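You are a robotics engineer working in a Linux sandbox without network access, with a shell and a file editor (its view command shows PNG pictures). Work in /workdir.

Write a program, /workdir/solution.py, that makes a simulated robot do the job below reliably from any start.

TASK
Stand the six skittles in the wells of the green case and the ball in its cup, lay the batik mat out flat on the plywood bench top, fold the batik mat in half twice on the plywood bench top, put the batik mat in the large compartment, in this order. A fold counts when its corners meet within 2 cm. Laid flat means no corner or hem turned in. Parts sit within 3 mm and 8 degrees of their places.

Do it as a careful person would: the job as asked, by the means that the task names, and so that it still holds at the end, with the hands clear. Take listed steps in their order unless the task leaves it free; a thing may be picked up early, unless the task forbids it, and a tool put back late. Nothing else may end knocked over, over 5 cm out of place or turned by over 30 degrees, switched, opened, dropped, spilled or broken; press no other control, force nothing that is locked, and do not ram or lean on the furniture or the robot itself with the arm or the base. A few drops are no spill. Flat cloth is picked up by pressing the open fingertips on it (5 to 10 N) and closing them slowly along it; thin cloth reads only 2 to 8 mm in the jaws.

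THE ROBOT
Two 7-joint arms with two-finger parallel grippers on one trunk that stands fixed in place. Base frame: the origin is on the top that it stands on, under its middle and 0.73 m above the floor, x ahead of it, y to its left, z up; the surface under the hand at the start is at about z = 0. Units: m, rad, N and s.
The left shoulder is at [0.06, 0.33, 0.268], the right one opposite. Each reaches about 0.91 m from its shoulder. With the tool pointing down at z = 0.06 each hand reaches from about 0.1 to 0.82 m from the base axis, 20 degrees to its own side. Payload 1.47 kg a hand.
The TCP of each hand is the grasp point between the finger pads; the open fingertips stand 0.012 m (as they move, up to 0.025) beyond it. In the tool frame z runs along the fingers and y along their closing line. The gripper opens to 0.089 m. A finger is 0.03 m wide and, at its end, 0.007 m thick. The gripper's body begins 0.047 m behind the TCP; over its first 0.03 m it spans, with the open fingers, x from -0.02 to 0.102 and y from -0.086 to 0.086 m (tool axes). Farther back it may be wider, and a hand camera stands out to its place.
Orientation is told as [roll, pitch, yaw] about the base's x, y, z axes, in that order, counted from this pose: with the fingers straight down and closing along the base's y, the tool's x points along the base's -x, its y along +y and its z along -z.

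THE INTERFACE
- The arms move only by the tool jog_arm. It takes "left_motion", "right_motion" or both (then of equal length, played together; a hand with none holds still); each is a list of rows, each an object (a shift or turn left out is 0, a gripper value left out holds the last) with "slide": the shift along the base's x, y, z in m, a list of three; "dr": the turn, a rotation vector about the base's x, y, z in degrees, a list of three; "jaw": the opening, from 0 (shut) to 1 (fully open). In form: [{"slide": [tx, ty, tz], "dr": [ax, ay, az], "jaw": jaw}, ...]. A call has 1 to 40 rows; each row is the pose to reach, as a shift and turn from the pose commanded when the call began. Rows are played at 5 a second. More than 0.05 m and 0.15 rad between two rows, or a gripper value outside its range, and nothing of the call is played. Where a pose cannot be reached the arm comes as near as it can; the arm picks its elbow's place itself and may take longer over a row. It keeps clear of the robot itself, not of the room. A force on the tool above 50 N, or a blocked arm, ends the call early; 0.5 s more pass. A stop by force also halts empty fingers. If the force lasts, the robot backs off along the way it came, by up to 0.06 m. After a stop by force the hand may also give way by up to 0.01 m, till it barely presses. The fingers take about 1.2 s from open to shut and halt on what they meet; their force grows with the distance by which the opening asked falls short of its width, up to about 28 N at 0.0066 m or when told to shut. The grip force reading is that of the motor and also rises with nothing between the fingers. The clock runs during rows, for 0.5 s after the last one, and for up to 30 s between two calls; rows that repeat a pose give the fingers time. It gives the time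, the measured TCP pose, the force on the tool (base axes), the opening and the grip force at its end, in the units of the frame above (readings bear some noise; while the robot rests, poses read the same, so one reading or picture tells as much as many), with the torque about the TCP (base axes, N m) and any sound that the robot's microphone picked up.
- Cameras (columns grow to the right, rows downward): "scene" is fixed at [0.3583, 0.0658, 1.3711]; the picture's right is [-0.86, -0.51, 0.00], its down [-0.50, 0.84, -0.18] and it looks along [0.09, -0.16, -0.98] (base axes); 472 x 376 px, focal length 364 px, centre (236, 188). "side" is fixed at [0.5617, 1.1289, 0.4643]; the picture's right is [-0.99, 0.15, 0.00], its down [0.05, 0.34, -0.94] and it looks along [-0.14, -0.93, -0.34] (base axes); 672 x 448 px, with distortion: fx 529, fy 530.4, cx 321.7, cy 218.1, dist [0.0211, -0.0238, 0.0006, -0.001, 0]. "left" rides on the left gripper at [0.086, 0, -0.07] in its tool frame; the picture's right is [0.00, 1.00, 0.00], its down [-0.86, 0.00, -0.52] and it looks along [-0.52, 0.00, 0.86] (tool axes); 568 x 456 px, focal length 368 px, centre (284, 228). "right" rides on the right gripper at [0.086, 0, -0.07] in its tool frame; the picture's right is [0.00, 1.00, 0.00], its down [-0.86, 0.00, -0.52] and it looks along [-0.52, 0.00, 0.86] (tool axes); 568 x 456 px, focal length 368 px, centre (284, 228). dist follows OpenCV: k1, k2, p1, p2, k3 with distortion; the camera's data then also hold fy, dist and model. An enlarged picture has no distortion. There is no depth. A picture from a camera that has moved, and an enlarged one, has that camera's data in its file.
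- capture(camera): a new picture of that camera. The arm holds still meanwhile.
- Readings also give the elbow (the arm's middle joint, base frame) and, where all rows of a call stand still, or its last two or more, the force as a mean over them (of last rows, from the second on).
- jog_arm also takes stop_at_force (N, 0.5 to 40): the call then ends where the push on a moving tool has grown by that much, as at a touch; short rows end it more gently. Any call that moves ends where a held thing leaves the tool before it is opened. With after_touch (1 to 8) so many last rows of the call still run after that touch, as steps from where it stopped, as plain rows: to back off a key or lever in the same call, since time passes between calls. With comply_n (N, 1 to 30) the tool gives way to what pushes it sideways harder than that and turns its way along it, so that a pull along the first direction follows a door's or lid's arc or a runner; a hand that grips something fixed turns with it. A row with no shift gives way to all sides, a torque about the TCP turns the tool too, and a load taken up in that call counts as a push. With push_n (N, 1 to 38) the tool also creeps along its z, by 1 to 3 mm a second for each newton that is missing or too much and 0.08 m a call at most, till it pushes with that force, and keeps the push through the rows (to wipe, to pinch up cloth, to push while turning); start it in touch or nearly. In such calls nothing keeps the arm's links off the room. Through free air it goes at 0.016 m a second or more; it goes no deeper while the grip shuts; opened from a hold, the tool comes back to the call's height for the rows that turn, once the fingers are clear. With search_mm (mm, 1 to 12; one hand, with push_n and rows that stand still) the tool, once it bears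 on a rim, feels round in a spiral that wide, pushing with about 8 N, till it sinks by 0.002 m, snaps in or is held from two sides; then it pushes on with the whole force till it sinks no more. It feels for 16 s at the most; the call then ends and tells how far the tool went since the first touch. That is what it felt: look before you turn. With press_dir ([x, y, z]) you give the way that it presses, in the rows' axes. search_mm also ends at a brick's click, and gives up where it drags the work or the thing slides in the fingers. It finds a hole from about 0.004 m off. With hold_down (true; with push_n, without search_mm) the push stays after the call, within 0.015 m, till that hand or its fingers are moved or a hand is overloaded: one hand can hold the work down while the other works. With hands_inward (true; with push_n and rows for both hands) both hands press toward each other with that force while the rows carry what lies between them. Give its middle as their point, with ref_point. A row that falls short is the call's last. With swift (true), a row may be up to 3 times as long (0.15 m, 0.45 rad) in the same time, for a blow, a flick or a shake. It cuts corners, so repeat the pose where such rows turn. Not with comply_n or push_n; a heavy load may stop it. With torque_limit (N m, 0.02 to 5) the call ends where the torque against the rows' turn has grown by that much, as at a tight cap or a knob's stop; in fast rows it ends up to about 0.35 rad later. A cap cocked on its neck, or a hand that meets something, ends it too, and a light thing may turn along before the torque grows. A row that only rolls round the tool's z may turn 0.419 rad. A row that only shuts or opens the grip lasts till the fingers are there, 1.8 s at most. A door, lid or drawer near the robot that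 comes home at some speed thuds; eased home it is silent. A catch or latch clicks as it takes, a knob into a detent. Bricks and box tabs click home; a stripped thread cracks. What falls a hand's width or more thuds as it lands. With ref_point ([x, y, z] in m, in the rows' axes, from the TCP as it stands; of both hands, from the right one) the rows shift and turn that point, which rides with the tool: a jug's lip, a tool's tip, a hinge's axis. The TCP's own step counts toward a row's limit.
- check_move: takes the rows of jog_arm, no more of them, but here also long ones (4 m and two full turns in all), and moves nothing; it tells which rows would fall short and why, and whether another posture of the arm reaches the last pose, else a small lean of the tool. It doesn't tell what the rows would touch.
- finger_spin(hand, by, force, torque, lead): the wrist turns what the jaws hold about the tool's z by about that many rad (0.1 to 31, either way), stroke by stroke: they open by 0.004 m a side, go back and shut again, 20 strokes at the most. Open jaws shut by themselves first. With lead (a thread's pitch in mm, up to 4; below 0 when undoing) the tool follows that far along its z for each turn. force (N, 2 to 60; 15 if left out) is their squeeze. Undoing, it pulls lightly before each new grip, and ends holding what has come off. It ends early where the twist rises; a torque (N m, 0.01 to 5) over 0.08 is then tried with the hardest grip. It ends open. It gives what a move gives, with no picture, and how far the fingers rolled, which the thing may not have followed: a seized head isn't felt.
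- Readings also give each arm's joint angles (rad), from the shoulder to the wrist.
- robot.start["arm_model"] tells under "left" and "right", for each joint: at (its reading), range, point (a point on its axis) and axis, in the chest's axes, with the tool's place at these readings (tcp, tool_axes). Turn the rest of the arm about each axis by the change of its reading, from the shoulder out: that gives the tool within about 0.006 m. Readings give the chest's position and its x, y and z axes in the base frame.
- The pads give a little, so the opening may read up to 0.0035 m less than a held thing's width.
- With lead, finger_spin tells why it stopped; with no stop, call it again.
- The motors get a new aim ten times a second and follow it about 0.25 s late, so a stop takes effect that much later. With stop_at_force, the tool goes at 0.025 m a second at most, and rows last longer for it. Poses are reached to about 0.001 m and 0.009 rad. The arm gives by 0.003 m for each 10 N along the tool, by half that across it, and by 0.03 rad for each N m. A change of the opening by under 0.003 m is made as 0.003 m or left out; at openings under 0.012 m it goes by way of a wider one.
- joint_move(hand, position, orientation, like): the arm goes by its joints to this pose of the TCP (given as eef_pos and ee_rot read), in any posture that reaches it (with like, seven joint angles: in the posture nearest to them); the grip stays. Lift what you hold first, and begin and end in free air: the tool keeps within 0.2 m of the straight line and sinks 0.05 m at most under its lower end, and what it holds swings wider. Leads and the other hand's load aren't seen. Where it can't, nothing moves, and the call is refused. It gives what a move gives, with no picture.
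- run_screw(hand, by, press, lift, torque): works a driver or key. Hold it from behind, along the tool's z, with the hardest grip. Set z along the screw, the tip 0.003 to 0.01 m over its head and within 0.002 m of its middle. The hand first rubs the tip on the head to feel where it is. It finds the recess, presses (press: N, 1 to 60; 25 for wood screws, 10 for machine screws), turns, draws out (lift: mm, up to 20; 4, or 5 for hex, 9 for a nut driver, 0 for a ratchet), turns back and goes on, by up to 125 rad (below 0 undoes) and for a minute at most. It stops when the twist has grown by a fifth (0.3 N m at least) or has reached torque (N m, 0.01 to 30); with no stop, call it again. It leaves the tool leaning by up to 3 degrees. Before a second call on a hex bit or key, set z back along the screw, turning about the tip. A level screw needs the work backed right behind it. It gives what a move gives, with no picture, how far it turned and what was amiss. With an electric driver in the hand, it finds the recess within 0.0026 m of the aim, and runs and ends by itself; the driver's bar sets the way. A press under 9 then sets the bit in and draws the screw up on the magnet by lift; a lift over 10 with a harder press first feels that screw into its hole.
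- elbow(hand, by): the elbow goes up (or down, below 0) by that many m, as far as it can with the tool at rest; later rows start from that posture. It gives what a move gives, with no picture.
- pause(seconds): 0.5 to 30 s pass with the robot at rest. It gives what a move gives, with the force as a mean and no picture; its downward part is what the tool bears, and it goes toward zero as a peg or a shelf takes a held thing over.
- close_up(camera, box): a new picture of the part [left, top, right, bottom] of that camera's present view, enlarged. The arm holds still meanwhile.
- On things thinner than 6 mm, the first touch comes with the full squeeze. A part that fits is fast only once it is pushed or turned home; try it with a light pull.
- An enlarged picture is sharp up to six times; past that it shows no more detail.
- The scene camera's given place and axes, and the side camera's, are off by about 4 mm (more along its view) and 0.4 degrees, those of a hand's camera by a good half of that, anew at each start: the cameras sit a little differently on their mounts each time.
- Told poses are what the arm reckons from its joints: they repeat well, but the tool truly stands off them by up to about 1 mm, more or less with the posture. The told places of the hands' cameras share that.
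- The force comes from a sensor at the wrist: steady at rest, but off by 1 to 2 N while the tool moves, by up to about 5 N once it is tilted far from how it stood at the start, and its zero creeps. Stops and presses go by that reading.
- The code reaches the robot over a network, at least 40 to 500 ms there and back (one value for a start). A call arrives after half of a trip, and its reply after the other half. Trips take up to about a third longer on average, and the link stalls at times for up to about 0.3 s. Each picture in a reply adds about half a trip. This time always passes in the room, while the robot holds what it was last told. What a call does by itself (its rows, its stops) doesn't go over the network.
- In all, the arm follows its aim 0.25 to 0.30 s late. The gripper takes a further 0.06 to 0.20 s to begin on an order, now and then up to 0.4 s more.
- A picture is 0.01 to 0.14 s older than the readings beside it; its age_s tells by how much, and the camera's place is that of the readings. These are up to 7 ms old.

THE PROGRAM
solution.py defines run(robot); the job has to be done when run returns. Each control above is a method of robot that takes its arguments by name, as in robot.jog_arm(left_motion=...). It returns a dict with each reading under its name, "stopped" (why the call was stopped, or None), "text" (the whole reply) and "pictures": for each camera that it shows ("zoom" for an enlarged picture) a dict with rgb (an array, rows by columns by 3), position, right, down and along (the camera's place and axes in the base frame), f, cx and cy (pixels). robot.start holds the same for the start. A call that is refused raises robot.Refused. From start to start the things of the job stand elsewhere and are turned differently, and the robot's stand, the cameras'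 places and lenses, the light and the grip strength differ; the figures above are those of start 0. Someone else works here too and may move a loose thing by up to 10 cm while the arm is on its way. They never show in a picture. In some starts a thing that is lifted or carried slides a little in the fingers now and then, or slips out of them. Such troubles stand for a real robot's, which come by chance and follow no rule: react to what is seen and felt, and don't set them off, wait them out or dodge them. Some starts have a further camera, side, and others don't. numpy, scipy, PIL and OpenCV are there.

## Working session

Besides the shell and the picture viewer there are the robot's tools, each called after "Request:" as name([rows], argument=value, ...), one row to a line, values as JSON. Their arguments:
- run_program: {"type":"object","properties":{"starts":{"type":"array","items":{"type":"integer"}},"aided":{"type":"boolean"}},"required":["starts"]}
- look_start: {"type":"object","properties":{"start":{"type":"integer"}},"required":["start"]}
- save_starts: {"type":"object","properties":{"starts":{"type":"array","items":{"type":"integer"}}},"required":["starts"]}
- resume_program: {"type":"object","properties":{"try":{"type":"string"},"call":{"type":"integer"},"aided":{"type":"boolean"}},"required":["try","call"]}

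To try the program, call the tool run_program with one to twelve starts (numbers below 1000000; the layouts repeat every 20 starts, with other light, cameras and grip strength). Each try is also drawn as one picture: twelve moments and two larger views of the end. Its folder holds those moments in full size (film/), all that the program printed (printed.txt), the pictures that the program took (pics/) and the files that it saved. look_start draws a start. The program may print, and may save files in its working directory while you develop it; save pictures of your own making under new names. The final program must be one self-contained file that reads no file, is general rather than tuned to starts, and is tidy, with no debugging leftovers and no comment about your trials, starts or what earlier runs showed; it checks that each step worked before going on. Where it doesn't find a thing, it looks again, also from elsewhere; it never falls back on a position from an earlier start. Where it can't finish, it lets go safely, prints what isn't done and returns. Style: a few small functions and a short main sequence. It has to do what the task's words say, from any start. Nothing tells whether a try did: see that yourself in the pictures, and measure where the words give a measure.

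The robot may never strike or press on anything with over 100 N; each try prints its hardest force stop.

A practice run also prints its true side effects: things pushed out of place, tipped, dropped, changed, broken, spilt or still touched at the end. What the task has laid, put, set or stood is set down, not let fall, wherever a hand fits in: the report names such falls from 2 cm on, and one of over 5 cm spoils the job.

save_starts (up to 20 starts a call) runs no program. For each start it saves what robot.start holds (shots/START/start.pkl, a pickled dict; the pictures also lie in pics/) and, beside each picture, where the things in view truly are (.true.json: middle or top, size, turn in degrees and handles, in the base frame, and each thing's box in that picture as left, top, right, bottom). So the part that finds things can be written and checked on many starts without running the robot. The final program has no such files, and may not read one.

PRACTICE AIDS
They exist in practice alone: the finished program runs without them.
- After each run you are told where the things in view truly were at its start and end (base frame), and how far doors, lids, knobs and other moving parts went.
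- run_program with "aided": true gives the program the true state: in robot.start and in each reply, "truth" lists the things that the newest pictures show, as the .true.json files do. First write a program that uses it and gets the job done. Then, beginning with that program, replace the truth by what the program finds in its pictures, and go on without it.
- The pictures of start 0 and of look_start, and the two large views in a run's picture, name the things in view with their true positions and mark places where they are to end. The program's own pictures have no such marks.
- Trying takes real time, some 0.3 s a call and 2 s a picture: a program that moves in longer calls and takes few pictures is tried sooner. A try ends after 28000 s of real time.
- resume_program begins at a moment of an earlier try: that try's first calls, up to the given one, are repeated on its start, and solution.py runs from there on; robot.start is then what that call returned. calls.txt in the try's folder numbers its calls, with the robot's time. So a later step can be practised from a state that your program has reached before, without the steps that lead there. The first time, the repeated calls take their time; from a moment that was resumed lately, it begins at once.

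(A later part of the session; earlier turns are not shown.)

```bash
cd /workdir/dev; cat parts/o_spread* parts/p_fold*
```

```text
class Spreading(Cloth):
    """Laying the mat out flat."""

    def sides(self, view):
        """The mat's rectangle, with its long sides running left as nearly like those of the site as can be."""
        frame, half = view.rectangle()
        return Frame(frame.origin, frame.ahead * np.sign(frame.ahead @ self.site.ahead)), half

    def trail(self, hand):
        """Let the mat hang from one hand and draw it out along the bench."""
        arm, lane, s = self.rig.arms[hand], self.lanes[hand], SIDE[hand]
        def pose(place, z, lean=0.0):
            return {hand: (at(place, z), tool(arm.outward(place), lean, arm.outward(place)))}
        self.rig.rise([hand], 0.16)
        self.held[hand] = Pinch(self.held[hand].spot, s)
        self.carry(pose(lane.origin, 0.36, 0.2), pose(lane(0, -s * 0.2), 0.51, 0.8), pose(lane(0, s * 0.05), 0.27),
                   {hand: (at(lane(0, s * 0.24), 0.1), self.held[hand].axes(-s * lane.left))})

    def put_down(self, span):
        """Lay the mat down from both hands, its lower end pointing away from the robot."""
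        self.rig.rise(HANDS, 0.12)
        self.lay(span, 0.235, -1, -0.12, 0.05)

    def set_down(self):
        """After a mishap: draw out on the bench what the hands still hold, and take them away."""
        rig = self.rig
        for hand in [hand for hand in self.held if not self.holds(hand)]:
            del self.held[hand]
            rig.jaws({hand: 0.05})
            rig.park(hand)
        if any(rig.place(hand)[2] > UNROLL_Z + 0.02 for hand in self.held):
            if len(self.held) == 2:
                self.put_down(min(self.span(), 0.35))
            else:
                self.trail(*self.held)
        if self.held:
            self.let_go(*self.held)

    def first_pinch(self, view):
        """The hand and the pinch to begin with: a free corner, else a hem far from the middle, else a tuft."""
        order = np.argsort(-np.linalg.norm(view.outline - view.middle, axis=1))
        for spot in [c for c in view.corners if c.clean] + [view.spot(tip) for tip in view.outline[order[::20]]]:
            for hand in sorted(HANDS, key=lambda hand: self.rig.arms[hand].radius(spot.tip)):
                if self.reaches(hand, spot):
                    return hand, self.easier(hand, Pinch(spot, 1))
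        cells = view.places(np.argwhere(view.mask)[::25, ::-1])
        walls = np.linalg.norm(cells[:, None] - self.kit.case.world(WALLS)[::4, :2], axis=2).min(1)
        room = np.minimum(walls, view.read(ndimage.distance_transform_edt(view.mask), cells) * view.cell)
        return "left", self.easier("left", TuftPinch(Spot(cells[room.argmax()], self.kit.case.ahead), 1, 0.0))

    def tail(self, holder):
        """The spot of a trailed mat that is to be taken next, and how far it lies from the holding hand."""
        view, hand = self.look(self.lanes[holder].origin), self.rig.place(holder)[:2]
        reach = np.linalg.norm(view.outline - hand, axis=1)
        corners = [c for c in view.corners if c.score > 0.8 and gap(c.tip, hand) > reach.max() - (0.1 if c.clean else 0.03)]
        spot = max(corners, key=lambda c: gap(c.tip, hand) + 0.1 * c.clean, default=view.spot(view.outline[reach.argmax()]))
        log("tail", spot.tip, spot.score, spot.alone, gap(spot.tip, hand))
        return spot, gap(spot.tip, hand)

    def take_peak(self, span):
        """With a diagonal held, lay the mat down so that its other corners stick out, and change to one."""
        self.put_down(span)
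        view = self.look(self.site(-0.04, 0))
        choices = [(gap(c.tip, self.rig.place(OTHER[hand])[:2]), hand, c) for c in view.corners for hand in HANDS
                   if self.reaches(hand, c) and self.site.local(c.tip)[0] > -0.02]
        choices = [choice for choice in choices if choice[0] > SHORT + 0.02]
        if choices:
            _, hand, corner = max(choices, key=lambda choice: choice[0] + 0.2 * choice[2].score + 0.05 * choice[2].alone)
            self.let_go(hand)
            self.take({hand: Pinch(corner, SIDE[hand], facing=(-1, -SIDE[hand]))})
            return hand

    def find_edge(self, view):
        """Go from corner to corner till the hands hold the ends of a long edge; gives their distance."""
        holder, pinch = self.first_pinch(view)
        self.take({holder: pinch})
        if (abs(self.kit.case.local(view.outline)) < HALF_CASE).all(1).any():
            self.rig.rise([holder], 0.42)
        for _ in range(5):
            self.trail(holder)
            tail, length = self.tail(holder)
            holder = OTHER[holder]
            self.take({holder: Pinch(tail, SIDE[holder])})
            if length > 0.35:
                span = self.stretch()
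                if span > LONG + 0.005:
                    holder = self.take_peak(span - 0.03) or holder
                    span = self.stretch()
                if abs(span - LONG + 0.03) < 0.035:
                    return span
                self.put_down(span - 0.03)
            self.let_go(OTHER[holder])
            self.rig.park(OTHER[holder])
        raise Trouble("no edge of the mat could be found")

    def take_edge(self, view):
        """Take the better long edge of a mat that lies open; gives the way to draw it, or None if none is in reach."""
        frame, (short, long) = self.sides(view)
        outline = frame.local(view.outline)
        def flaws(way):
            hem = np.linspace((way * short, -long), (way * short, long), 21)
            gaps = np.linalg.norm(hem[:, None] - outline, axis=2).min(1)
            return gaps.max() + gaps.mean() - 0.02 * view.hemmed(frame.world(np.c_[hem, gaps])[:, :2], -way * frame.ahead).mean()
        for way in sorted((1, -1), key=flaws):
            spots = {hand: Spot(frame(way * short, s * (long - 0.045)), -way * frame.ahead) for hand, s in SIDE.items()}
            if frame.ahead @ self.site.ahead > 0.6 and all(self.reaches(*item) for item in spots.items()):
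                self.take({hand: HemPinch(spot, way, 0.03, (-way, 0)) for hand, spot in spots.items()})
                return way

    def smooth(self, view):
        """Stroke out the corners, which pinches leave bowed or turned up."""
        frame, (short, long) = self.sides(view)
        for way in (1, -1):
            spots = {hand: Spot(frame(way * short, s * long), -way * frame.ahead - s * frame.left) for hand, s in SIDE.items()}
            spots = {hand: spot for hand, spot in spots.items() if self.reaches(hand, spot)}
            if spots:
                self.comb(spots)

    def flatten(self, view):
        """Take the mat by a long edge, draw it onto the site and smooth its corners."""
        self.choose_sites()
        way = view.lies_open() and self.take_edge(view)
        span = self.stretch() if way else self.find_edge(view)
        self.lay(span - 0.01, 0.275, way or 1, (way or 1) * 0.125)
        true_mat("laid")
        self.let_go(*HANDS)
        self.rig.park(*HANDS)
        view = self.look(self.site.origin)
        shape(view, "spread")
        if view.lies_flat(slack=2.5):
            self.smooth(view)


class Folding(Spreading):
    """Folding the flat mat."""

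    def fold_lengthwise(self, view):
        """Lift the mat by its long middle line, so that the long edges meet, and draw it down again."""
        frame, (short, long) = self.sides(view)
        pinches = {hand: RidgePinch(End(frame(0, s * long), -s * frame.left, short), s, 0.024) for hand, s in SIDE.items()}
        for pinch in pinches.values():
            pinch.offset = 0.0035 * frame.ahead       # the lower half takes the longer way round the crease
        self.take(pinches)
        self.carry({hand: (at(self.rig.place(hand), 0.175), None) for hand in HANDS}, step=0.02)
        self.lay(self.span() - 0.002, 0.127, -1, -0.04, 0.036)
        self.let_go(*HANDS)

    def fold_across(self, view):
        """Turn the right end of the folded mat over onto its left end."""
        frame, (short, long) = self.sides(view)
        pinch = StackPinch(End(frame(0, -long), frame.left, short), -1, 0.032, 2)
        self.take({"right": pinch})
        start, target = self.rig.place("right")[:2], End(pinch.spot.tip + 2 * long * frame.left, -frame.left, short)
        def arc(*stations):
            end = target.tip + (pinch.depth + 0.011) * target.inward + 0.005 * frame.ahead
            return ({"right": (at(start + share * (end - start), z), None)} for share, z in stations)
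        self.carry(*arc((0.2, 0.11), (0.5, 0.17), (0.7, 0.16)), step=0.025)
        target = self.look_from("right", target, MatView.match_end)
        self.carry(*arc((0.9, 0.11), (1.0, 0.07)), step=0.02)
        zoom(self.rig, "scene", at(frame(0, 0.05), 0), 0.2); self.rig.picture("right"); true_mat("held")
        self.let_go("right")
```

```bash
cd /workdir/dev; cat parts/q_pack* parts/r_main* parts/z_dev* main_all.py xlib.py
```

```text
# ---------------------------------------------------------------- putting the mat away

LEAD = 0.073                          # how far the hand that holds the folded mat is ahead of its middle
PLATE = np.array([(a, b) for a in np.linspace(-0.11, 0.1, 8) for b in (-0.075, 0, 0.075)])


def glide(stations, step=0.02):
    """Close stations along the lines between the given ones. Each is the mat's x, y and heading, and the hand's z."""
    legs = [np.linspace(a, b, 2 + int(max(gap(a[:2], b[:2]) / step, abs(a[2] - b[2]) / 0.1, abs(a[3] - b[3]) / step)))[1:]
            for a, b in zip(stations, stations[1:])]
    return np.vstack(legs)


def footprints(stations):
    """The points that the folded mat covers at each station."""
    ahead = heading(stations[:, 2]).T[:, None]
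    return stations[:, None, :2] + PLATE[:, :1] * ahead + PLATE[:, 1:] * ahead[..., ::-1] * (-1, 1)


class Packing(Folding):
    """Sliding the folded mat over the case's wall into the compartment, since its layers would part if it hung."""

    def off_case(self, points):
        return (abs(self.kit.case.local(points)) - HALF_CASE).max(-1)

    def ways_in(self, start):
        """Pairs of paths: over the bench to a place before the case, and from there into the compartment."""
        case = self.kit.case
        for way in (1, -1):
            goal = Frame(case(*COMPARTMENT), way * case.ahead)
            end = start[2] + wrap(bearing(goal.ahead) - start[2])
            last = [np.r_[goal(-0.04, 0), end, 0.07], np.r_[goal(0.012, 0), end, 0.05]]
            if gap(start[:2], goal.origin) < 0.14 and abs(end - start[2]) < 0.8:
                yield start[None], glide([start, *last[int(goal.local(start[:2])[0] > -0.05):]])
            for slant, back, side in itertools.product(np.radians(np.arange(-60, 61, 10)), (0.12, 0.07, 0.02), (-0.02, 0, 0.02)):
                angle = start[2] + wrap(end + slant - start[2])
                forward = np.r_[heading(angle), 0, 0]
                bend = np.r_[goal(-back, side), angle, 0.085] - LEAD * forward
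                approach = bend - np.arange(0.03, 0.4, 0.01)[:, None] * forward
                stage = approach[np.argmax(self.off_case(footprints(approach)).min(1) > 0.025)] * (1, 1, 1, 0) + (0, 0, 0, 0.04)
                rise = np.r_[stage[:3], 0.085] + 0.025 * forward
                entry = glide([stage, rise, bend, *(station + (0, 0, angle - slant - end, 0) for station in last)])
                for via in ([], [np.r_[self.site.origin, angle, 0.04]]):
                    yield glide([start, *via, stage]), entry

    def cost(self, transfer, entry):
        """How awkward a way in is: by what the mat would brush, and by the turns and the reach that it takes."""
        path = np.vstack([transfer, entry])
        points, turns = footprints(path), abs(np.diff(path[:, 2]))
        parts = np.linalg.norm(self.kit.case.local(points)[..., None, :] - np.vstack([WELLS, CUP]), axis=-1).min()
        bumps = len(transfer) > 1 and self.off_case(points[:len(transfer)]).min() < 0.012
        astray = (self.bench.room_at(points) == 0) & (self.off_case(points) > 0.03)
        reach = self.rig.arms["left"].radius(path[:, :2] + LEAD * heading(path[:, 2]).T)
        return (10 * bumps + 100 * max(0.035 - parts, 0) + 3 * astray.mean(1).max() + 5 * max(reach.max() - 0.7, 0)
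                + 0.1 * turns.sum() + turns[len(transfer):].sum() ** 2 + 0.005 * len(path))

    def poses(self, pinch, path):
        return [self.rig.arms["left"].leaning(at(np.r_[x, y] + LEAD * heading(angle), z), pinch.axes(-heading(angle)))
                for x, y, angle, z in path]

    def plan(self, pinch, start):
        """The hand's poses along the best way in that the arm can follow; this also settles the camera's side."""
        arm = self.rig.arms["left"]
        heads = self.kit.case.world(np.vstack([hoop(well, 0.012, z)[::6] for well in WELLS for z in (0.05, 0.08)]))
        for paths in sorted(self.ways_in(start), key=lambda paths: self.cost(*paths))[:40]:
            for pinch.camera in (-1, 1):
                transfer, entry = (self.poses(pinch, path) for path in paths)
                if (all(hand_clearance(pose, 0.03, heads) > 0.01 for pose in entry)
                        and arm.posture(pinch.pose(SAFE_Z), self.rig.joints("left"), [pinch.pose(0.02), *transfer, *entry]) is not None):
                    log("plan", pinch.camera, round(self.cost(*paths), 2), paths[0][-1], np.degrees([start[2], paths[0][-1][2], paths[1][-1][2]]), len(transfer), len(entry))
                    return transfer, entry
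        raise Trouble("there is no way to slide the mat into the case")

    def crease(self, view):
        """The middle of the folded mat's closed end, where the print runs up to the edge."""
        frame, (short, long) = view.rectangle()
        def border(way):
            return np.nanmean(view.read(view.blue, np.array([frame(a, way * (long - b)) for a in np.linspace(-0.04, 0.04, 20)
                                                             for b in np.linspace(0.004, 0.024, 8)])))
        way = min((1, -1), key=border)
        log("crease", way, border(way), border(-way))
        return End(frame(0, way * long), -way * frame.left, short)

    def put_away(self, view):
        """Take the folded mat by its last crease and slide it into the compartment."""
        self.kit.survey()
        end = self.crease(view)
        pinch = StackPinch(end, 1, 0.036, 4)
        transfer, entry = self.plan(pinch, np.r_[end.tip + (LEAD + 0.03) * end.inward, bearing(-end.inward), 0.04])
        self.take({"left": pinch}, {"left": [pinch.pose(0.02), *transfer, *entry]})
        self.carry(*({"left": pose} for pose in transfer))
        true_mat("staged")
        if not self.kit.unmoved():
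            raise Trouble("the case has been moved")
        self.carry(*({"left": pose} for pose in entry))
        self.let_go("left", width=0.033)

    def lies_inside(self, view):
        return (abs(self.kit.case.local(view.outline) - COMPARTMENT) < HALF_COMPARTMENT + 0.002).all()


# ---------------------------------------------------------------- the job

def stow(mat):
    """Take the mat through its steps. One that goes wrong is done again, from the start if it undid the one before."""
    steps = [("laid out flat", mat.flatten, MatView.lies_flat),
             ("folded once", mat.fold_lengthwise, lambda view: view.lies_folded(SHORT / 2, LONG)),
             ("folded twice", mat.fold_across, lambda view: view.lies_folded(SHORT / 2, LONG / 2)),
             ("in its compartment", mat.put_away, mat.lies_inside)]
    mat.choose_sites()
    view, done = mat.look(), 0
    for _ in range(24):
        name, step, check = steps[done]
        try:
            step(view)
        except Trouble as trouble:
            print(f"Looking again, since {trouble}.")
            mat.set_down()
        mat.rig.park(*HANDS)
        view = mat.look()
        note(mat, view, done, check(view))
        if check(view):
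            done += 1
        elif done and not steps[done - 1][2](view):
            done = 0
        if done == len(steps):
            return
    raise Trouble(f"the mat is not {steps[done][0]}")


def run(robot):
    rig = Rig(robot)
    kit = Kit(rig)
    mat = Packing(rig, kit)
    try:
        kit.fill()
        stow(mat)
        kit.fill()
        print("Done: the skittles, the ball and the folded mat are in the case.")
    except Trouble as trouble:
        print(f"Not done: {trouble}.")

# ================================================================ DEV
import pickle, os
np.set_printoptions(precision=3, suppress=True, linewidth=170)
DEV = {"n": 0, "truth": None, "rig": None}
def log(*a): print("  ", *a)
_order = Rig.order
def _dev_order(self, name, **k):
    DEV["n"] += 1
    r = _order(self, name, **k)
    if r.get("truth"): DEV["truth"] = r["truth"]
    if "left_eef_pos" in r:
        hs = [h for h in HANDS if h + "_motion" in k or k.get("hand") == h]
        extra = [l for l in r["text"].split("\n") if not l.startswith(("left_", "right_", "chest", "clock", "left joints", "right joints", "truth", "hardest", "stops so"))]
        print(f"#{DEV['n']} t{r['clock']} {name[:5]}", *[f"{h[0].upper()} {np.round(r[h+'_eef_pos'],3)} r{np.degrees(r[h+'_ee_rot']).round().astype(int)} F{r[h+'_ft_force']} o{r[h+'_opening']*1000:.1f} c{self.arms[h].clearance(self.joints(h)):.2f} s{self.arms[h].swivel(self.joints(h)):.1f}" for h in hs], *extra)
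    elif r.get("pictures"): print(f"#{DEV['n']} pic {k}")
    return r
Rig.order = _dev_order
def dev_rig(robot, start=None):
    if "arm_model" not in robot.start or "chest position" not in robot.start:
        base = pickle.load(open(f"/workdir/shots/{start or int(os.getcwd().split('start')[-1]) % 20}/start.pkl", "rb"))
        robot.start.setdefault("arm_model", base["arm_model"]); robot.start.setdefault("chest position", base["chest position"])
    for c in ("scene", *HANDS):
        if c not in robot.start.setdefault("pictures", {}): robot.start["pictures"][c] = robot.capture(camera=c)["pictures"][c]
    if "left_eef_pos" not in robot.start: robot.start.update({k: v for k, v in robot.pause(seconds=0.5).items() if k != "pictures"})
    DEV["truth"] = robot.start.get("truth"); DEV["start"] = int(os.getcwd().split("start")[-1]) if "start" in os.getcwd() else 0
    return Rig(robot)
def true_mat(tag=""):
    for t in DEV["truth"] or []:
        if "mat" in t["name"]:
            print("   MAT", tag, t["own_corners"], "open", t["lies_open"], "top", t["top_z"], {k: v for k, v in t.items() if k not in ("name", "own_corners", "lies_open", "top_z", "corners", "centre", "box")}); return np.array(t["own_corners"])
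def show(view, tag=""):
    log(tag, "area %.4f" % getattr(view, "area", 0), "whole", getattr(view, "whole", None), [(c.tip.round(3).tolist(), round(np.degrees(bearing(c.inward))), round(c.score, 2), bool(c.alone)) for c in view.corners]); true_mat()
def zoom(rig, cam, p, r):
    c = rig.scene if cam == "scene" else DEV.setdefault("side", None) or rig.order("capture", camera="side")["pictures"]["side"]
    if cam == "side": DEV["side"] = c
    (u, v), w = project(c, np.array(p, float)), c["f"] * r / ((np.array(p) - c["position"]) @ c["along"])
    H, W = c["rgb"].shape[:2]
    return rig.order("close_up", camera=cam, box=[int(max(0, u - w * W / H)), int(max(0, v - w)), int(min(W, u + w * W / H)), int(min(H, v + w))])["pictures"]["zoom"]
job = run
NOTES = []
def main(robot):
    import traceback, sys
    with open("log.txt", "w", buffering=1) as f:
        out, sys.stdout = sys.stdout, f
        try: note = work(robot)
        except Exception as e: traceback.print_exc(file=f); note = repr(e)
        sys.stdout = out
    print(note)
run = main
def true_compartment():
    import json
    t = [t for t in json.load(open(f"/workdir/shots/{DEV['start'] % 20}/pics/000_scene.true.json"))["things"] if "compartment" in t["name"]][0]
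    return Frame(t["top"][:2], heading(np.radians(t["yaw"])))
def shape(view, tag):
    f, half = view.rectangle(); c = true_mat(tag); fl = view.flaws()
    log(tag, "sides", (2000 * half).round().astype(int), "area %.3f" % (view.area / LONG / SHORT), "flaws", (fl[0].ravel() * 1000).round().astype(int), round(fl[1] * 1000), "bare", round(1000 * view.bare_stretch()),
        "true", None if c is None else [(np.r_[f.local(p[:2]), p[2]] * 1000).round().astype(int).tolist() for p in c], "gaps", None if c is None else (1000 * np.sort([gap(a, b) for a in c for b in c])[4::2]).round().astype(int))
def true_parts(kit, near=None):
    T = DEV["truth"] or []
    for t in T:
        if "case" in t["name"] and near is None: print("   CASE", t["centre"], t["yaw"])
        if ("skittle" in t["name"] or "ball" in t["name"]) and (gap(t["centre"][:2], near[:2]) < 0.02 if near is not None else t["tilt"] > 1 and "ball" not in t["name"]):
            print("   TRUE", t["name"], t["centre"], "tilt", t["tilt"], t["foot_top_z"], near)
def note(mat, view, done, ok):
    rig = mat.rig; shape(view, f"step{done}"); log("call", DEV["n"]); c = true_mat()
    NOTES.append("SFGP"[done] + ("" if ok else "!"))
    if c is not None and done:
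        g = lambda c: (1000 * np.sort([gap(a, b) for a in c for b in c])[4::2]).round().astype(int)[[0, 1, 5, 5][done]]
        NOTES[-1] += f"{g(c)}/{g(c[:, :2])}"
    if done >= 2 and DEV.get("closeups"):
        rig.travel({"left": rig.arms["left"].leaning(at(view.middle, 0.2), tool(rig.arms["left"].outward(view.middle)))}); rig.picture("left"); rig.park("left")
    if rig.now["clock"] > DEV.get("limit", 1e9): raise Trouble("dev time limit")
def full(robot):
    dev_rig(robot); job(robot)
    return " ".join(NOTES) + " | " + " ".join(l.strip()[:70] for l in open("log.txt") if l.startswith(("Trying", "Looking", "Not done", "Done")))[:400]
DEV.update(closeups=True, limit=1100)
work = full
def peek(rig, p, r=0.13):
    try: zoom(rig, "side", p, r)
    except Exception as e: log("no side", e)
def play(rig, hand, poses, widths, **options):
    place, axes = rig.pose(hand)
    rows = [{"slide": (p - place).tolist(), "dr": np.degrees(turn_between(axes, rot)).tolist(), "jaw": float(np.clip(w / FULL_OPENING, 0, 1))} for (p, rot), w in zip(poses, widths)]
    r = rig.order("jog_arm", **{hand + "_motion": rows}, **options)
    log("moment", np.round(np.array(r[hand + "_moment"]) @ rig.pose(hand)[1], 3))
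    return not r["stopped"]
def gather(mat, hand, pinch, h, force=7, margin=0.009):
    rig = mat.rig; inward = pinch.spot.inward
    rig.travel({hand: pinch.pose(0.17)}, {hand: [pinch.pose(z) for z in (0.1, 0.02, 0.1, 0.17)]}, 0.04)
    pinch.spot = mat.look_from(hand, pinch.spot, pinch.find); inward = pinch.spot.inward
    inner = pinch.spot.tip + pinch.depth * inward
    def pose(w, z):
        w = max(w, 0.008); lean = np.arcsin(h / (w + 0.007)); axes = tool(bearing(inward) + pinch.camera * RIGHT_ANGLE, lean, bearing(inward))
        return at(inner - (w / 2 + FINGERTIP * np.sin(lean)) * inward, z), axes
    w0 = pinch.depth + margin
    rig.go({hand: pose(w0, 0.055)}, {hand: pose(w0, TOUCH_Z + 0.005)}, step=0.03, width=w0)
    play(rig, hand, [rig.pose(hand)] * 5, [w0] * 5, push_n=force)
    z = rig.place(hand)[2]; ws = list(np.linspace(w0, 0, 11)[1:]) + [0, 0]
    play(rig, hand, [pose(w, z) for w in ws], ws, push_n=force)
    mat.held[hand] = pinch
    rig.move({hand: (at(rig.place(hand), 0.045), pinch.axes(inward))}, width=0.0)
def corners(rig, frame, tag, pic=True):
    if pic: rig.picture("right")
    c = np.array([t for t in DEV["truth"] if "mat" in t["name"]][0]["own_corners"])
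    print("RES", tag, [(np.r_[frame.local(p[:2]), p[2]] * 1000).round().astype(int).tolist() for p in c], round(1000 * max(gap(a, b) for a in c for b in c)))
def results(): return "".join(l for l in open("log.txt") if "RES" in l)
def variant():
    n = int(open("/workdir/dev/counter").read()); open("/workdir/dev/counter", "w").write(str(n + 1)); return n
def stack(tag, angle, order=[]):
    c = np.array([t for t in DEV["truth"] if "mat" in t["name"]][0]["own_corners"])
    if not order: order += list(np.argsort(c[:, 2]))
    f = Frame(c[order[0], :2], heading(angle))
    print("RES", tag, [(np.r_[f.local(c[i, :2]), c[i, 2]] * 1000).round().astype(int).tolist() for i in order], round(1000 * max(gap(a[:2], b[:2]) for a in c for b in c)))
def ready(robot):
    rig = dev_rig(robot); kit = Kit(rig); kit.survey()
    t = [t for t in DEV["truth"] if "case" in t["name"]][0]
    rig.errors["scene"] = np.array([rig.scene[a] for a in ("right", "down", "along")]) @ at(t["centre"][:2] - kit.case.origin, 0)
    kit.case = Frame(t["centre"][:2], kit.case.ahead)
    mat = Packing(rig, kit); mat.choose_sites(); view = mat.look(); shape(view, "before")
    return rig, kit, mat, view
```

```bash
cd /workdir/dev; cat parts/d_bench* parts/e_caseview* parts/f_kit*
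```

```text
# ---------------------------------------------------------------- the bench

class Bench(Plan):
    """The free part of the bench top, from the scene camera."""

    def __init__(self, rig, picture):
        super().__init__(picture, (0.5, 0.0), 0.7, z=0.005, cell=0.004)
        self.arms = rig.arms
        wood = ((abs(self.u) < 0.12) & (abs(self.v) < 0.1) & (self.light > 30)).astype(np.uint8)
        wood = cv2.morphologyEx(wood, cv2.MORPH_OPEN, disc(5))
        x, y = np.moveaxis(self.places(np.indices(wood.shape)[::-1].transpose(1, 2, 0)), -1, 0)
        free = cv2.fillConvexPoly(np.zeros_like(wood), cv2.convexHull(cv2.findNonZero(wood)), 1)
        free &= (x > 0.125) & (y > WALL_Y) & (y < rig.arms["left"].shoulder[1] + 0.04)
        coloured = ((self.u > 0.25) & (self.v < 0.33 * self.u) & (self.light > 20)).astype(np.uint8)
        for blob in cv2.findContours(cv2.morphologyEx(coloured, cv2.MORPH_OPEN, disc(2)),
                                     cv2.RETR_EXTERNAL, cv2.CHAIN_APPROX_SIMPLE)[0]:
            cv2.fillConvexPoly(free, cv2.convexHull(blob), 0)
        self.room = ndimage.distance_transform_edt(free) * self.cell

    def room_at(self, places):
        return np.nan_to_num(self.read(self.room, np.atleast_2d(places)))

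    def site(self, cover, grips, angles):
        """The frame (origin, ahead) with most room for the points in cover and easy reach to those in grips.

        The first of the angles is preferred."""
        x, y, angle = (g.ravel() for g in np.meshgrid(np.arange(0.2, 0.65, 0.01), np.arange(-0.35, 0.25, 0.01),
                                                      np.radians(angles)))
        origin, ahead = np.c_[x, y], heading(angle).T
        margin = np.full(len(x), 0.06)
        for a, b in cover:
            margin = np.minimum(margin, self.room_at(origin + a * ahead + b * left_of(ahead.T).T) - 0.02)
        for hand, points in grips.items():
            for a, b in points:
                place = origin + a * ahead + b * left_of(ahead.T).T
                own, other = (self.arms[h].radius(place) for h in (hand, OTHER[hand]))
                margin = np.minimum.reduce([margin, own - 0.25, 0.69 - own, other - 0.3, place[:, 1] - WALL_Y - 0.11])
        best = np.argmax(margin - 0.02 * abs(angle - np.radians(angles[0])))
        log("site", origin[best], np.degrees(angle[best]), "margin", margin[best])
        return Frame(origin[best], ahead[best])


class Frame:
    """A place and a direction on the bench."""

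    def __init__(self, origin, ahead):
        self.origin, self.ahead, self.left = np.asarray(origin, float), unit(ahead), left_of(unit(ahead))

    def __call__(self, ahead, left):
        return self.origin + ahead * self.ahead + left * self.left

    def local(self, points):
        return (np.asarray(points) - self.origin) @ np.c_[self.ahead, self.left]

    def world(self, points):
        """Points in space, given as ahead, left and height."""
        return np.c_[self.origin + points[:, :2] @ [self.ahead, self.left], points[:, 2]]

    def moved(self, change):
        return Frame(self.origin + change[:2], heading(bearing(self.ahead) + change[2]))


# ---------------------------------------------------------------- seeing the case

FLOOR_Z, WELL_Z, CUP_Z, RIM_Z = 0.004, 0.018, 0.0133, 0.023
WELLS = np.array([(-0.105, -0.1224), (-0.07, -0.0804), (-0.035, -0.1224), (0, -0.0804), (0.035, -0.1224), (0.07, -0.0804)])
CUP, COMPARTMENT = np.array([0.1063, -0.1183]), np.array([0, 0.049])
HALF_CASE, HALF_COMPARTMENT, DIVIDER = np.array([0.1335, 0.1485]), np.array([0.13, 0.097]), -0.0517
BALL_RADIUS = 0.016
CIRCLE = heading(np.linspace(0, 2 * np.pi, 48, endpoint=False)).T


def rail(a, b):
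    return np.linspace(at(a, RIM_Z), at(b, RIM_Z), 60)


def hoop(middle, radius, z):
    return np.c_[middle + radius * CIRCLE, np.full(len(CIRCLE), z)]


CORNERS = HALF_CASE * [(1, 1), (-1, 1), (-1, -1), (1, -1)]
WALLS = np.vstack([*map(rail, CORNERS, np.roll(CORNERS, 1, 0)), rail((-HALF_CASE[0], DIVIDER), (HALF_CASE[0], DIVIDER))])
RIDGES = np.vstack([WALLS, hoop(CUP, 0.0123, CUP_Z), *(hoop(well, 0.0143, WELL_Z) for well in WELLS)])


class Shape:
    """A turned part: its radius at each height over its foot, and where the fingers take it."""

    def __init__(self, heights, radii, grip, depth):
        self.heights = np.arange(0, heights[-1], 0.002)
        self.radii, self.grip = np.interp(self.heights, heights, radii), grip
        self.in_hand = np.array([0, 0, FINGERTIP - depth])

    def skin(self, extra=0.0):
        return np.vstack([hoop(0, radius + extra, z) for z, radius in zip(self.heights, self.radii)])

    def outline(self, eye, margin):
        """Pairs of points just outside and inside the outline that is seen from eye."""
        outer, inner = self.skin(margin), self.skin(-margin)
        shares = (self.heights - eye[2]) / (outer[:, 2:] - eye[2])
        rays = eye[:2] + shares[..., None] * (outer[:, None, :2] - eye[:2])
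        clear = (np.linalg.norm(rays, axis=2) - self.radii).min(1) > 0.8 * margin
        return outer[clear], inner[clear]


SKITTLE = Shape((0, 0.002, 0.032, 0.039, 0.046, 0.052, 0.056, 0.065, 0.071, 0.074),
                (0.0115, 0.012, 0.012, 0.011, 0.0087, 0.0067, 0.006, 0.0083, 0.0075, 0.002), 0.065, 0.011)
BALL = Shape(BALL_RADIUS * (1 - np.cos(np.linspace(0, np.pi, 30))), BALL_RADIUS * np.sin(np.linspace(0, np.pi, 30)), BALL_RADIUS, 0.006)


class CaseView:
    """The case and its parts in one picture."""

    def __init__(self, picture):
        self.picture = picture
        self.scale = picture["f"] / picture["position"][2]
        u, v, light = tints(picture)
        self.green = np.clip((u - v - 0.22) / 0.24, 0, 1) * (v < 0.2)
        self.red = np.clip((v - u - 0.1) / 0.6, 0, 1) * (u < 0)
        self.warm = np.clip((0.33 - u) / 0.24, 0, 1)
        self.glow = np.maximum(picture["rgb"][..., 0] - 1.05 * picture["rgb"][..., 2], 0)
        shade = np.log(cv2.GaussianBlur(picture["rgb"][..., 1].astype(np.float32), (0, 0), 0.7) + 8)
        shade *= cv2.medianBlur(self.green.astype(np.float32), 3) > 0.4
        self.ridges = np.clip(cv2.morphologyEx(shade, cv2.MORPH_TOPHAT, disc(0.003 * self.scale + 0.5)) / 0.2, 0, 1)

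    def soft(self, image, blur):
        return cv2.GaussianBlur(image.astype(np.float32), (0, 0), blur * self.scale)

    def read(self, image, points, error=None):
        return sample(image, project(self.picture if error is None else remount(self.picture, error), points))

    def blobs(self, mask, z):
        """The places and areas of the patches of a mask, the largest first."""
        _, _, stats, middles = cv2.connectedComponentsWithStats(mask.astype(np.uint8))
        order = 1 + np.argsort(-stats[1:, 4])
        return [(on_level(self.picture, middles[i], z), stats[i, 4] / self.scale ** 2) for i in order]

    def rough_case(self):
        """The case's outline as a frame, still turned by any number of right angles; or None."""
        mask = cv2.morphologyEx((self.green > 0.6).astype(np.uint8), cv2.MORPH_OPEN, disc(1))
        outlines = cv2.findContours(mask, cv2.RETR_EXTERNAL, cv2.CHAIN_APPROX_SIMPLE)[0]
        outline = max(outlines, key=cv2.contourArea, default=None)
        if outline is None or cv2.contourArea(cv2.convexHull(outline)) < 0.04 * self.scale ** 2:
            return None
        middle, _, angle = cv2.minAreaRect(np.float32(on_level(self.picture, outline[:, 0], RIM_Z) * 1000))
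        return Frame(np.array(middle) / 1000, heading(np.radians(angle)))

    def fit_case(self, guesses, steps=4):
        """The case's frame within so many steps of the best of the guesses, or None if its ridges aren't there."""
        def match(image, case):
            return np.nansum(self.read(image, case.world(RIDGES)))
        image = self.soft(self.ridges, 0.0025)
        shifts = 0.004 * np.arange(-steps, steps + 1)
        case = max((guess.moved((x, y, 0)) for guess in guesses for x in shifts for y in shifts), key=lambda c: match(image, c))
        for blur in (0.0025, 0.0008):
            image = self.soft(self.ridges, blur)
            case = case.moved(climb(lambda x: match(image, case.moved(x)), np.zeros(3), blur * np.array([1, 1, 8])))
        ridges, green = (self.read(image, case.world(RIDGES)) for image in (self.ridges, self.green))
        self.quality = np.nansum(ridges) / max(np.nansum(green), 80)
        return case if self.quality > 0.6 else None

    def fit_part(self, shape, foot, blur=0.003):
        """Where an upright part has its foot, near the given place and at its height; and how well it shows."""
        def contrast(image, place):
            shift = at(place, foot[2])
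            return np.nansum(np.maximum(self.read(image, inner + shift) - self.read(image, outer + shift), 0)) / len(inner)
        colour = self.red if shape is BALL else self.warm
        for image, margin in ((self.soft(colour, blur), blur), (self.soft(self.glow, 0.0005), 0.0007)):
            outer, inner = shape.outline(self.picture["position"] - foot, margin)
            foot = at(climb(lambda place: contrast(image, place), foot[:2], margin), foot[2])
        outer, inner = shape.outline(self.picture["position"] - foot, 0.0025)
        return foot, contrast(colour, foot[:2])

    def find_ball(self):
        """Where the ball lies, or None."""
        for place, area in self.blobs(self.red > 0.6, 0.022)[:1]:
            foot, score = self.fit_part(BALL, at(place, FLOOR_Z + 0.002))
            if area > 3e-4 and score > 0.5:
                return foot[:2]

    def find_skittles(self, case):
        """The feet of the skittles that stand in the case."""
        rim = project(self.picture, case.world(WALLS)).astype(np.int32)
        inside = cv2.fillConvexPoly(np.zeros(self.warm.shape, np.uint8), cv2.convexHull(rim), 1)
        wooden = cv2.morphologyEx((self.red > 0.6).astype(np.uint8), cv2.MORPH_OPEN, disc(0.006 * self.scale)) == 0
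        depth = self.soft(ndimage.distance_transform_edt(inside * wooden * (self.warm > 0.5)) / self.scale, 0.002)
        feet = []
        for place, _ in self.blobs((depth > 0.006) & (depth == ndimage.maximum_filter(depth, int(0.03 * self.scale))), 0.03):
            foot, score = self.fit_part(SKITTLE, at(place, FLOOR_Z))
            log("skittle", case.local(foot[:2]), round(score, 2))
            if score > 0.62 and all(gap(foot[:2], other) > 0.02 for other in feet):
                feet.append(foot[:2])
        return feet


def calibrate(views, case):
    """The case's frame and the error in a hand camera's mounting that fit pictures from several sides."""
    x = np.zeros(6)
    for blur in (0.003, 0.0015, 0.0008):
        images = [view.soft(view.ridges, blur) for view in views]
        def match(x):
            points = case.moved(x[:3]).world(RIDGES)
            return sum(np.nansum(view.read(image, points, x[3:])) for view, image in zip(views, images))
        x = climb(match, x, blur * np.array([1, 1, 5, 1, 1, 1]))
    return case.moved(x[:3]), x[3:]


# ---------------------------------------------------------------- the skittles and the ball

HAND_CAMERA, CAMERA_VIEW = np.array([0.086, 0, -0.07]), np.array([-0.517, 0, 0.856])


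def hand_clearance(pose, width, points):
    """How far points stay from the fingers, the gripper's body and its camera."""
    local = (points - pose[0]) @ pose[1]
    local[:, 1] = abs(local[:, 1])
    boxes = np.array([[(-0.015, width / 2, -1), (0.015, width / 2 + 0.007, FINGERTIP)],
                      [(-0.013, width / 2, -1), (0.013, width / 2 + 0.017, FINGERTIP - 0.012)],
                      [(-0.013, 0, -1), (0.013, 0.062, -0.022)],
                      [(-0.022, 0, -1), (0.022, 0.06, -0.046)],
                      [(-0.04, 0, -1), (0.04, 0.06, -0.075)],
                      [(0.065, 0, -1), (0.102, 0.03, -0.046)]])
    boxes[2:, 0, 1] = -1
    return np.maximum(boxes[:, None, 0] - local, local - boxes[:, None, 1]).max(2).min()


def distance_to_path(point, a, b):
    return gap(point, a + np.clip((point - a) @ (b - a) / max((b - a) @ (b - a), 1e-9), 0, 1) * (b - a))


class Kit:
    """Standing the skittles in their wells and the ball in its cup, with the left hand."""

    def __init__(self, rig):
        self.rig, self.arm = rig, rig.arms["left"]
        self.case, self.skittles, self.ball = None, [], None
        self.calibrated, self.load, self.in_hand = False, None, None

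    def survey(self):
        """Find the case, and the parts in its frame, with the scene camera."""
        rig = self.rig
        rig.park(*HANDS)
        for _ in range(3):
            rough = CaseView(rig.picture("scene")).rough_case()
            view = rough and CaseView(rig.close_up(rough.origin, 0.22))
            rough = view and view.rough_case()
            case = rough and view.fit_case([rough.moved((0, 0, k * RIGHT_ANGLE)) for k in range(4)])
            if case:
                skittles, ball = view.find_skittles(case), view.find_ball()
                self.case, self.skittles = case, [case.local(foot) for foot in skittles]
                self.ball = None if ball is None else case.local(ball)
                log("survey", case.origin, np.degrees(bearing(case.ahead)), view.quality, np.round(self.skittles, 4).tolist(), self.ball)
                true_parts(self)
                return
        raise Trouble("the case is not to be seen")

    def unmoved(self):
        """Whether the scene camera still sees the case where it was."""
        case = CaseView(self.rig.close_up(self.case.origin, 0.22)).fit_case([self.case], 0)
        log("unmoved", case and (case.origin - self.case.origin) * 1000)
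        return case is not None and gap(case.origin, self.case.origin) < 0.01

    def look(self):
        """A picture from the hand, which also tells where exactly the case stands."""
        view = CaseView(self.rig.picture("left"))
        case = view.fit_case([self.case], 0 if self.calibrated else 4)
        log("look", view.quality, case and ((case.origin - self.case.origin) * 1000, np.degrees(wrap(bearing(case.ahead) - bearing(self.case.ahead)))))
        if case is None:
            raise Trouble("the case is no longer where it was")
        self.case = case
        return view

    def calibrate(self):
        """Look at the wells from three sides, to learn how the hand's and the scene camera truly sit."""
        rig, rough, views = self.rig, self.case, []
        target = at(self.case(0, -0.06), RIM_Z)
        for side in (-1.6, 0.0, 1.6):
            axes = tool(self.arm.outward(target) + side, 0.25, self.arm.outward(target))
            for _ in range(3):
                place, axes = self.arm.leaning(target - axes @ (HAND_CAMERA + 0.24 * CAMERA_VIEW), axes)
            rig.travel({"left": (place, axes)})
            views.append(self.look())
        self.case, error = calibrate(views, self.case)
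        rig.errors["left"] = rig.errors["left"] + error
        scene_axes = np.array([rig.scene[axis] for axis in ("right", "down", "along")])
        rig.errors["scene"] = scene_axes @ at(self.case.origin - rough.origin, 0)
        self.calibrated = True
        log("calibrated", self.case.origin, np.degrees(bearing(self.case.ahead)), rig.errors["left"] * 1000, rig.errors["scene"] * 1000)

    def free_wells(self):
        return [well for well in WELLS if all(gap(well, skittle) > 0.009 for skittle in self.skittles)]

    def loose_skittles(self):
        return [skittle for skittle in self.skittles if all(gap(well, skittle) > 0.009 for well in WELLS)]

    def ball_in_cup(self):
        return self.ball is not None and gap(self.ball, CUP) < 0.008

    def route(self, foot, target):
        """The way for a part, in the case's frame, and the height its foot needs on it."""
        entry = np.array([target[0], DIVIDER + 0.02])
        others = [s for s in self.skittles + [self.ball] if s is not None and gap(s, foot) > 0.006]
        room = min((distance_to_path(s, *leg) for s in others for leg in ((foot, entry), (entry, target))), default=1)
        return ([entry, target], RIM_Z + 0.012) if room > 0.031 else ([target], 0.095)

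    def ball_grip(self, foot, skittles):
        """The tool's axes that leave most room round the ball at this foot, and that room."""
        floor = np.vstack([hoop(foot, radius, FLOOR_Z) for radius in np.arange(0.01, 0.045, 0.004)])
        walls = np.vstack([WALLS + at((x, y), z) for x in (-0.0015, 0.0015) for y in (-0.0015, 0.0015) for z in (0.001, -0.008)])
        things = self.case.world(np.vstack([floor, walls, *(SKITTLE.skin(0.003)[::5] + at(s, FLOOR_Z) for s in skittles)]))
        centre = at(self.case(*foot), FLOOR_Z + BALL_RADIUS + 0.005 * (gap(foot, CUP) < 0.005))
        choices = []
        for side in np.radians(np.arange(-140, 141, 7)):
            axes = self.arm.leaning(centre + 0.04 * UP, tool(self.arm.outward(centre) + side))[1]
            choices.append((min(hand_clearance((centre - axes @ BALL.in_hand, axes), 0.037, things), 0.006) - 3e-4 * abs(side), axes))
        return max(choices, key=lambda choice: choice[0])[::-1]

    def pose(self, shape, foot, z, axes):
        """The hand's pose when the part in it has its foot at a place in the case's frame."""
        return {"left": (at(self.case(*foot), z + shape.grip) - axes @ self.in_hand, axes)}

    def foot(self, shape):
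        """Where the foot of the part in the hand is now."""
        place, axes = self.rig.pose("left")
        return place + axes @ self.in_hand - shape.grip * UP

    def learn_foot(self, shape, foot):
        self.in_hand = self.in_hand + (foot - self.foot(shape)) @ self.rig.pose("left")[1]

    def holds(self, shape):
        width = 2 * np.interp(shape.grip, shape.heights, shape.radii)
        return width - 0.008 < self.rig.opening("left") < width + 0.004

    def pick(self, shape, foot, axes):
        """Take the part that stands at foot, as the hand's camera finds it."""
        rig, self.in_hand = self.rig, shape.in_hand
        rig.travel(self.pose(shape, foot, 0.115 - shape.grip, axes), {"left": [self.pose(shape, foot, FLOOR_Z, axes)["left"]]}, 0.07)
        seen, score = self.look().fit_part(shape, at(self.case(*foot), FLOOR_Z))
        log("pick", (self.case.local(seen[:2]) - foot) * 1000, score, seen)
        if score < 0.6 or gap(seen[:2], self.case(*foot)) > 0.012:
            raise Trouble("a part is no longer where it was")
        foot = self.case.local(seen[:2])
        rig.go(self.pose(shape, foot, 0.03, axes), step=0.01, width=0.037 if shape is BALL else 0.034)
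        if not rig.move(self.pose(shape, foot, FLOOR_Z, axes), stop_at_force=6):
            raise Trouble("the fingers met something beside a part")
        rig.jaws({"left": 0.0}, rows=5, rest=2)
        if not self.holds(shape):
            raise Trouble("a part was not caught")
        self.load = shape, foot, axes
        self.learn_foot(shape, seen)
        log("in hand", self.in_hand * 1000)
        return foot

    def carry(self, shape, *waypoints):
        self.rig.go(*waypoints, step=0.025)
        if not self.holds(shape):
            raise Trouble("a part slipped out of the fingers")

    def release(self):
        rig, self.load = self.rig, None
        width = rig.opening("left")
        rig.jaws({"left": max(width + 0.006, 0.028)}, rest=1)
        rig.move({"left": (rig.place("left") + 0.04 * UP, None)}, step=0.02)

    def put_back(self):
        """After a mishap: set a part that is still held down where it was taken, and let go."""
        rig = self.rig
        if self.load and self.holds(self.load[0]):
            shape, foot, axes = self.load
            rig.rise(["left"], SAFE_Z)
            if not self.unmoved():
                self.survey()
            rig.travel(self.pose(shape, foot, FLOOR_Z + 0.012, axes))
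            rig.move(self.pose(shape, foot, FLOOR_Z - 0.001, axes), stop_at_force=4)
        if rig.place("left")[2] < SAFE_Z:
            self.release()

    def seat(self, shape, target, rest_z, axes):
        """Lower the held part into its place, aiming by the hand's camera, and let go."""
        rig = self.rig
        for attempt in range(5):
            self.carry(shape, self.pose(shape, target, RIM_Z + 0.004, axes))
            seen, score = self.look().fit_part(shape, self.foot(shape), 0.0015)
            log("held", (seen - self.foot(shape)) * 1000, "tool", (seen - self.foot(shape)) @ axes * 1000, round(score, 2), "lean", round(np.degrees(np.arccos(-axes[2, 2]))))
            true_parts(self, self.foot(shape))
            if score > 0.35:
                self.learn_foot(shape, seen)
            self.carry(shape, self.pose(shape, target, WELL_Z + 0.004, axes))
            rig.move(self.pose(shape, target, rest_z - 0.001, axes), step=0.002, stop_at_force=4)
            log("short by", (self.foot(shape) - at(self.case(*target), rest_z)) * 1000)
            if self.foot(shape)[2] < rest_z + 0.008:
                return self.release()
            self.learn_foot(shape, at(self.foot(shape), WELL_Z - 0.001))
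        raise Trouble("a part would not go into its place")

    def stand_skittle(self, well):
        foot = min(self.loose_skittles(), key=lambda s: (self.route(s, well)[1], gap(s, (0.13, 0.05))))
        stops, z = self.route(foot, well)
        far = at(max(self.case(*foot), self.case(*well), key=self.arm.radius), z + SKITTLE.grip)
        axes = self.arm.leaning(far, tool(self.arm.outward(far)))[1]
        foot = self.pick(SKITTLE, foot, axes)
        self.carry(SKITTLE, *(self.pose(SKITTLE, stop, z, axes) for stop in (foot, *stops)))
        self.seat(SKITTLE, well, FLOOR_Z, axes)

    def cup_ball(self):
        (first, a), (last, b) = (self.ball_grip(foot, self.skittles) for foot in (self.ball, CUP))
        log("ball room", a, b)
        foot = self.pick(BALL, self.ball, first)
        self.carry(BALL, self.pose(BALL, foot, 0.09, first), self.pose(BALL, CUP, 0.09, last))
        self.seat(BALL, CUP, 0.008, last)

    def step(self):
        """Put one more part in its place; the ball goes last, unless the next skittle would bar its cup."""
        if len(self.skittles) < len(WELLS) or self.ball is None:
            raise Trouble("a part is missing")
        wells = self.free_wells()
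        if not self.ball_in_cup():
            if not wells or self.ball_grip(CUP, self.skittles + wells[:1])[1] < self.ball_grip(CUP, [])[1] - 0.001:
                return self.cup_ball()
        self.stand_skittle(wells[0])

    def done(self):
        return not self.free_wells() and self.ball_in_cup()

    def fill(self):
        """Put the parts in their places one by one, looking at the case after each."""
        for _ in range(18):
            try:
                self.survey()
                if self.done():
                    return
                if not self.calibrated:
                    self.calibrate()
                    self.survey()
                self.step()
            except Trouble as trouble:
                print(f"Trying again, since {trouble}.")
                self.put_back()
        raise Trouble("the skittles and the ball would not all go into their places")
```

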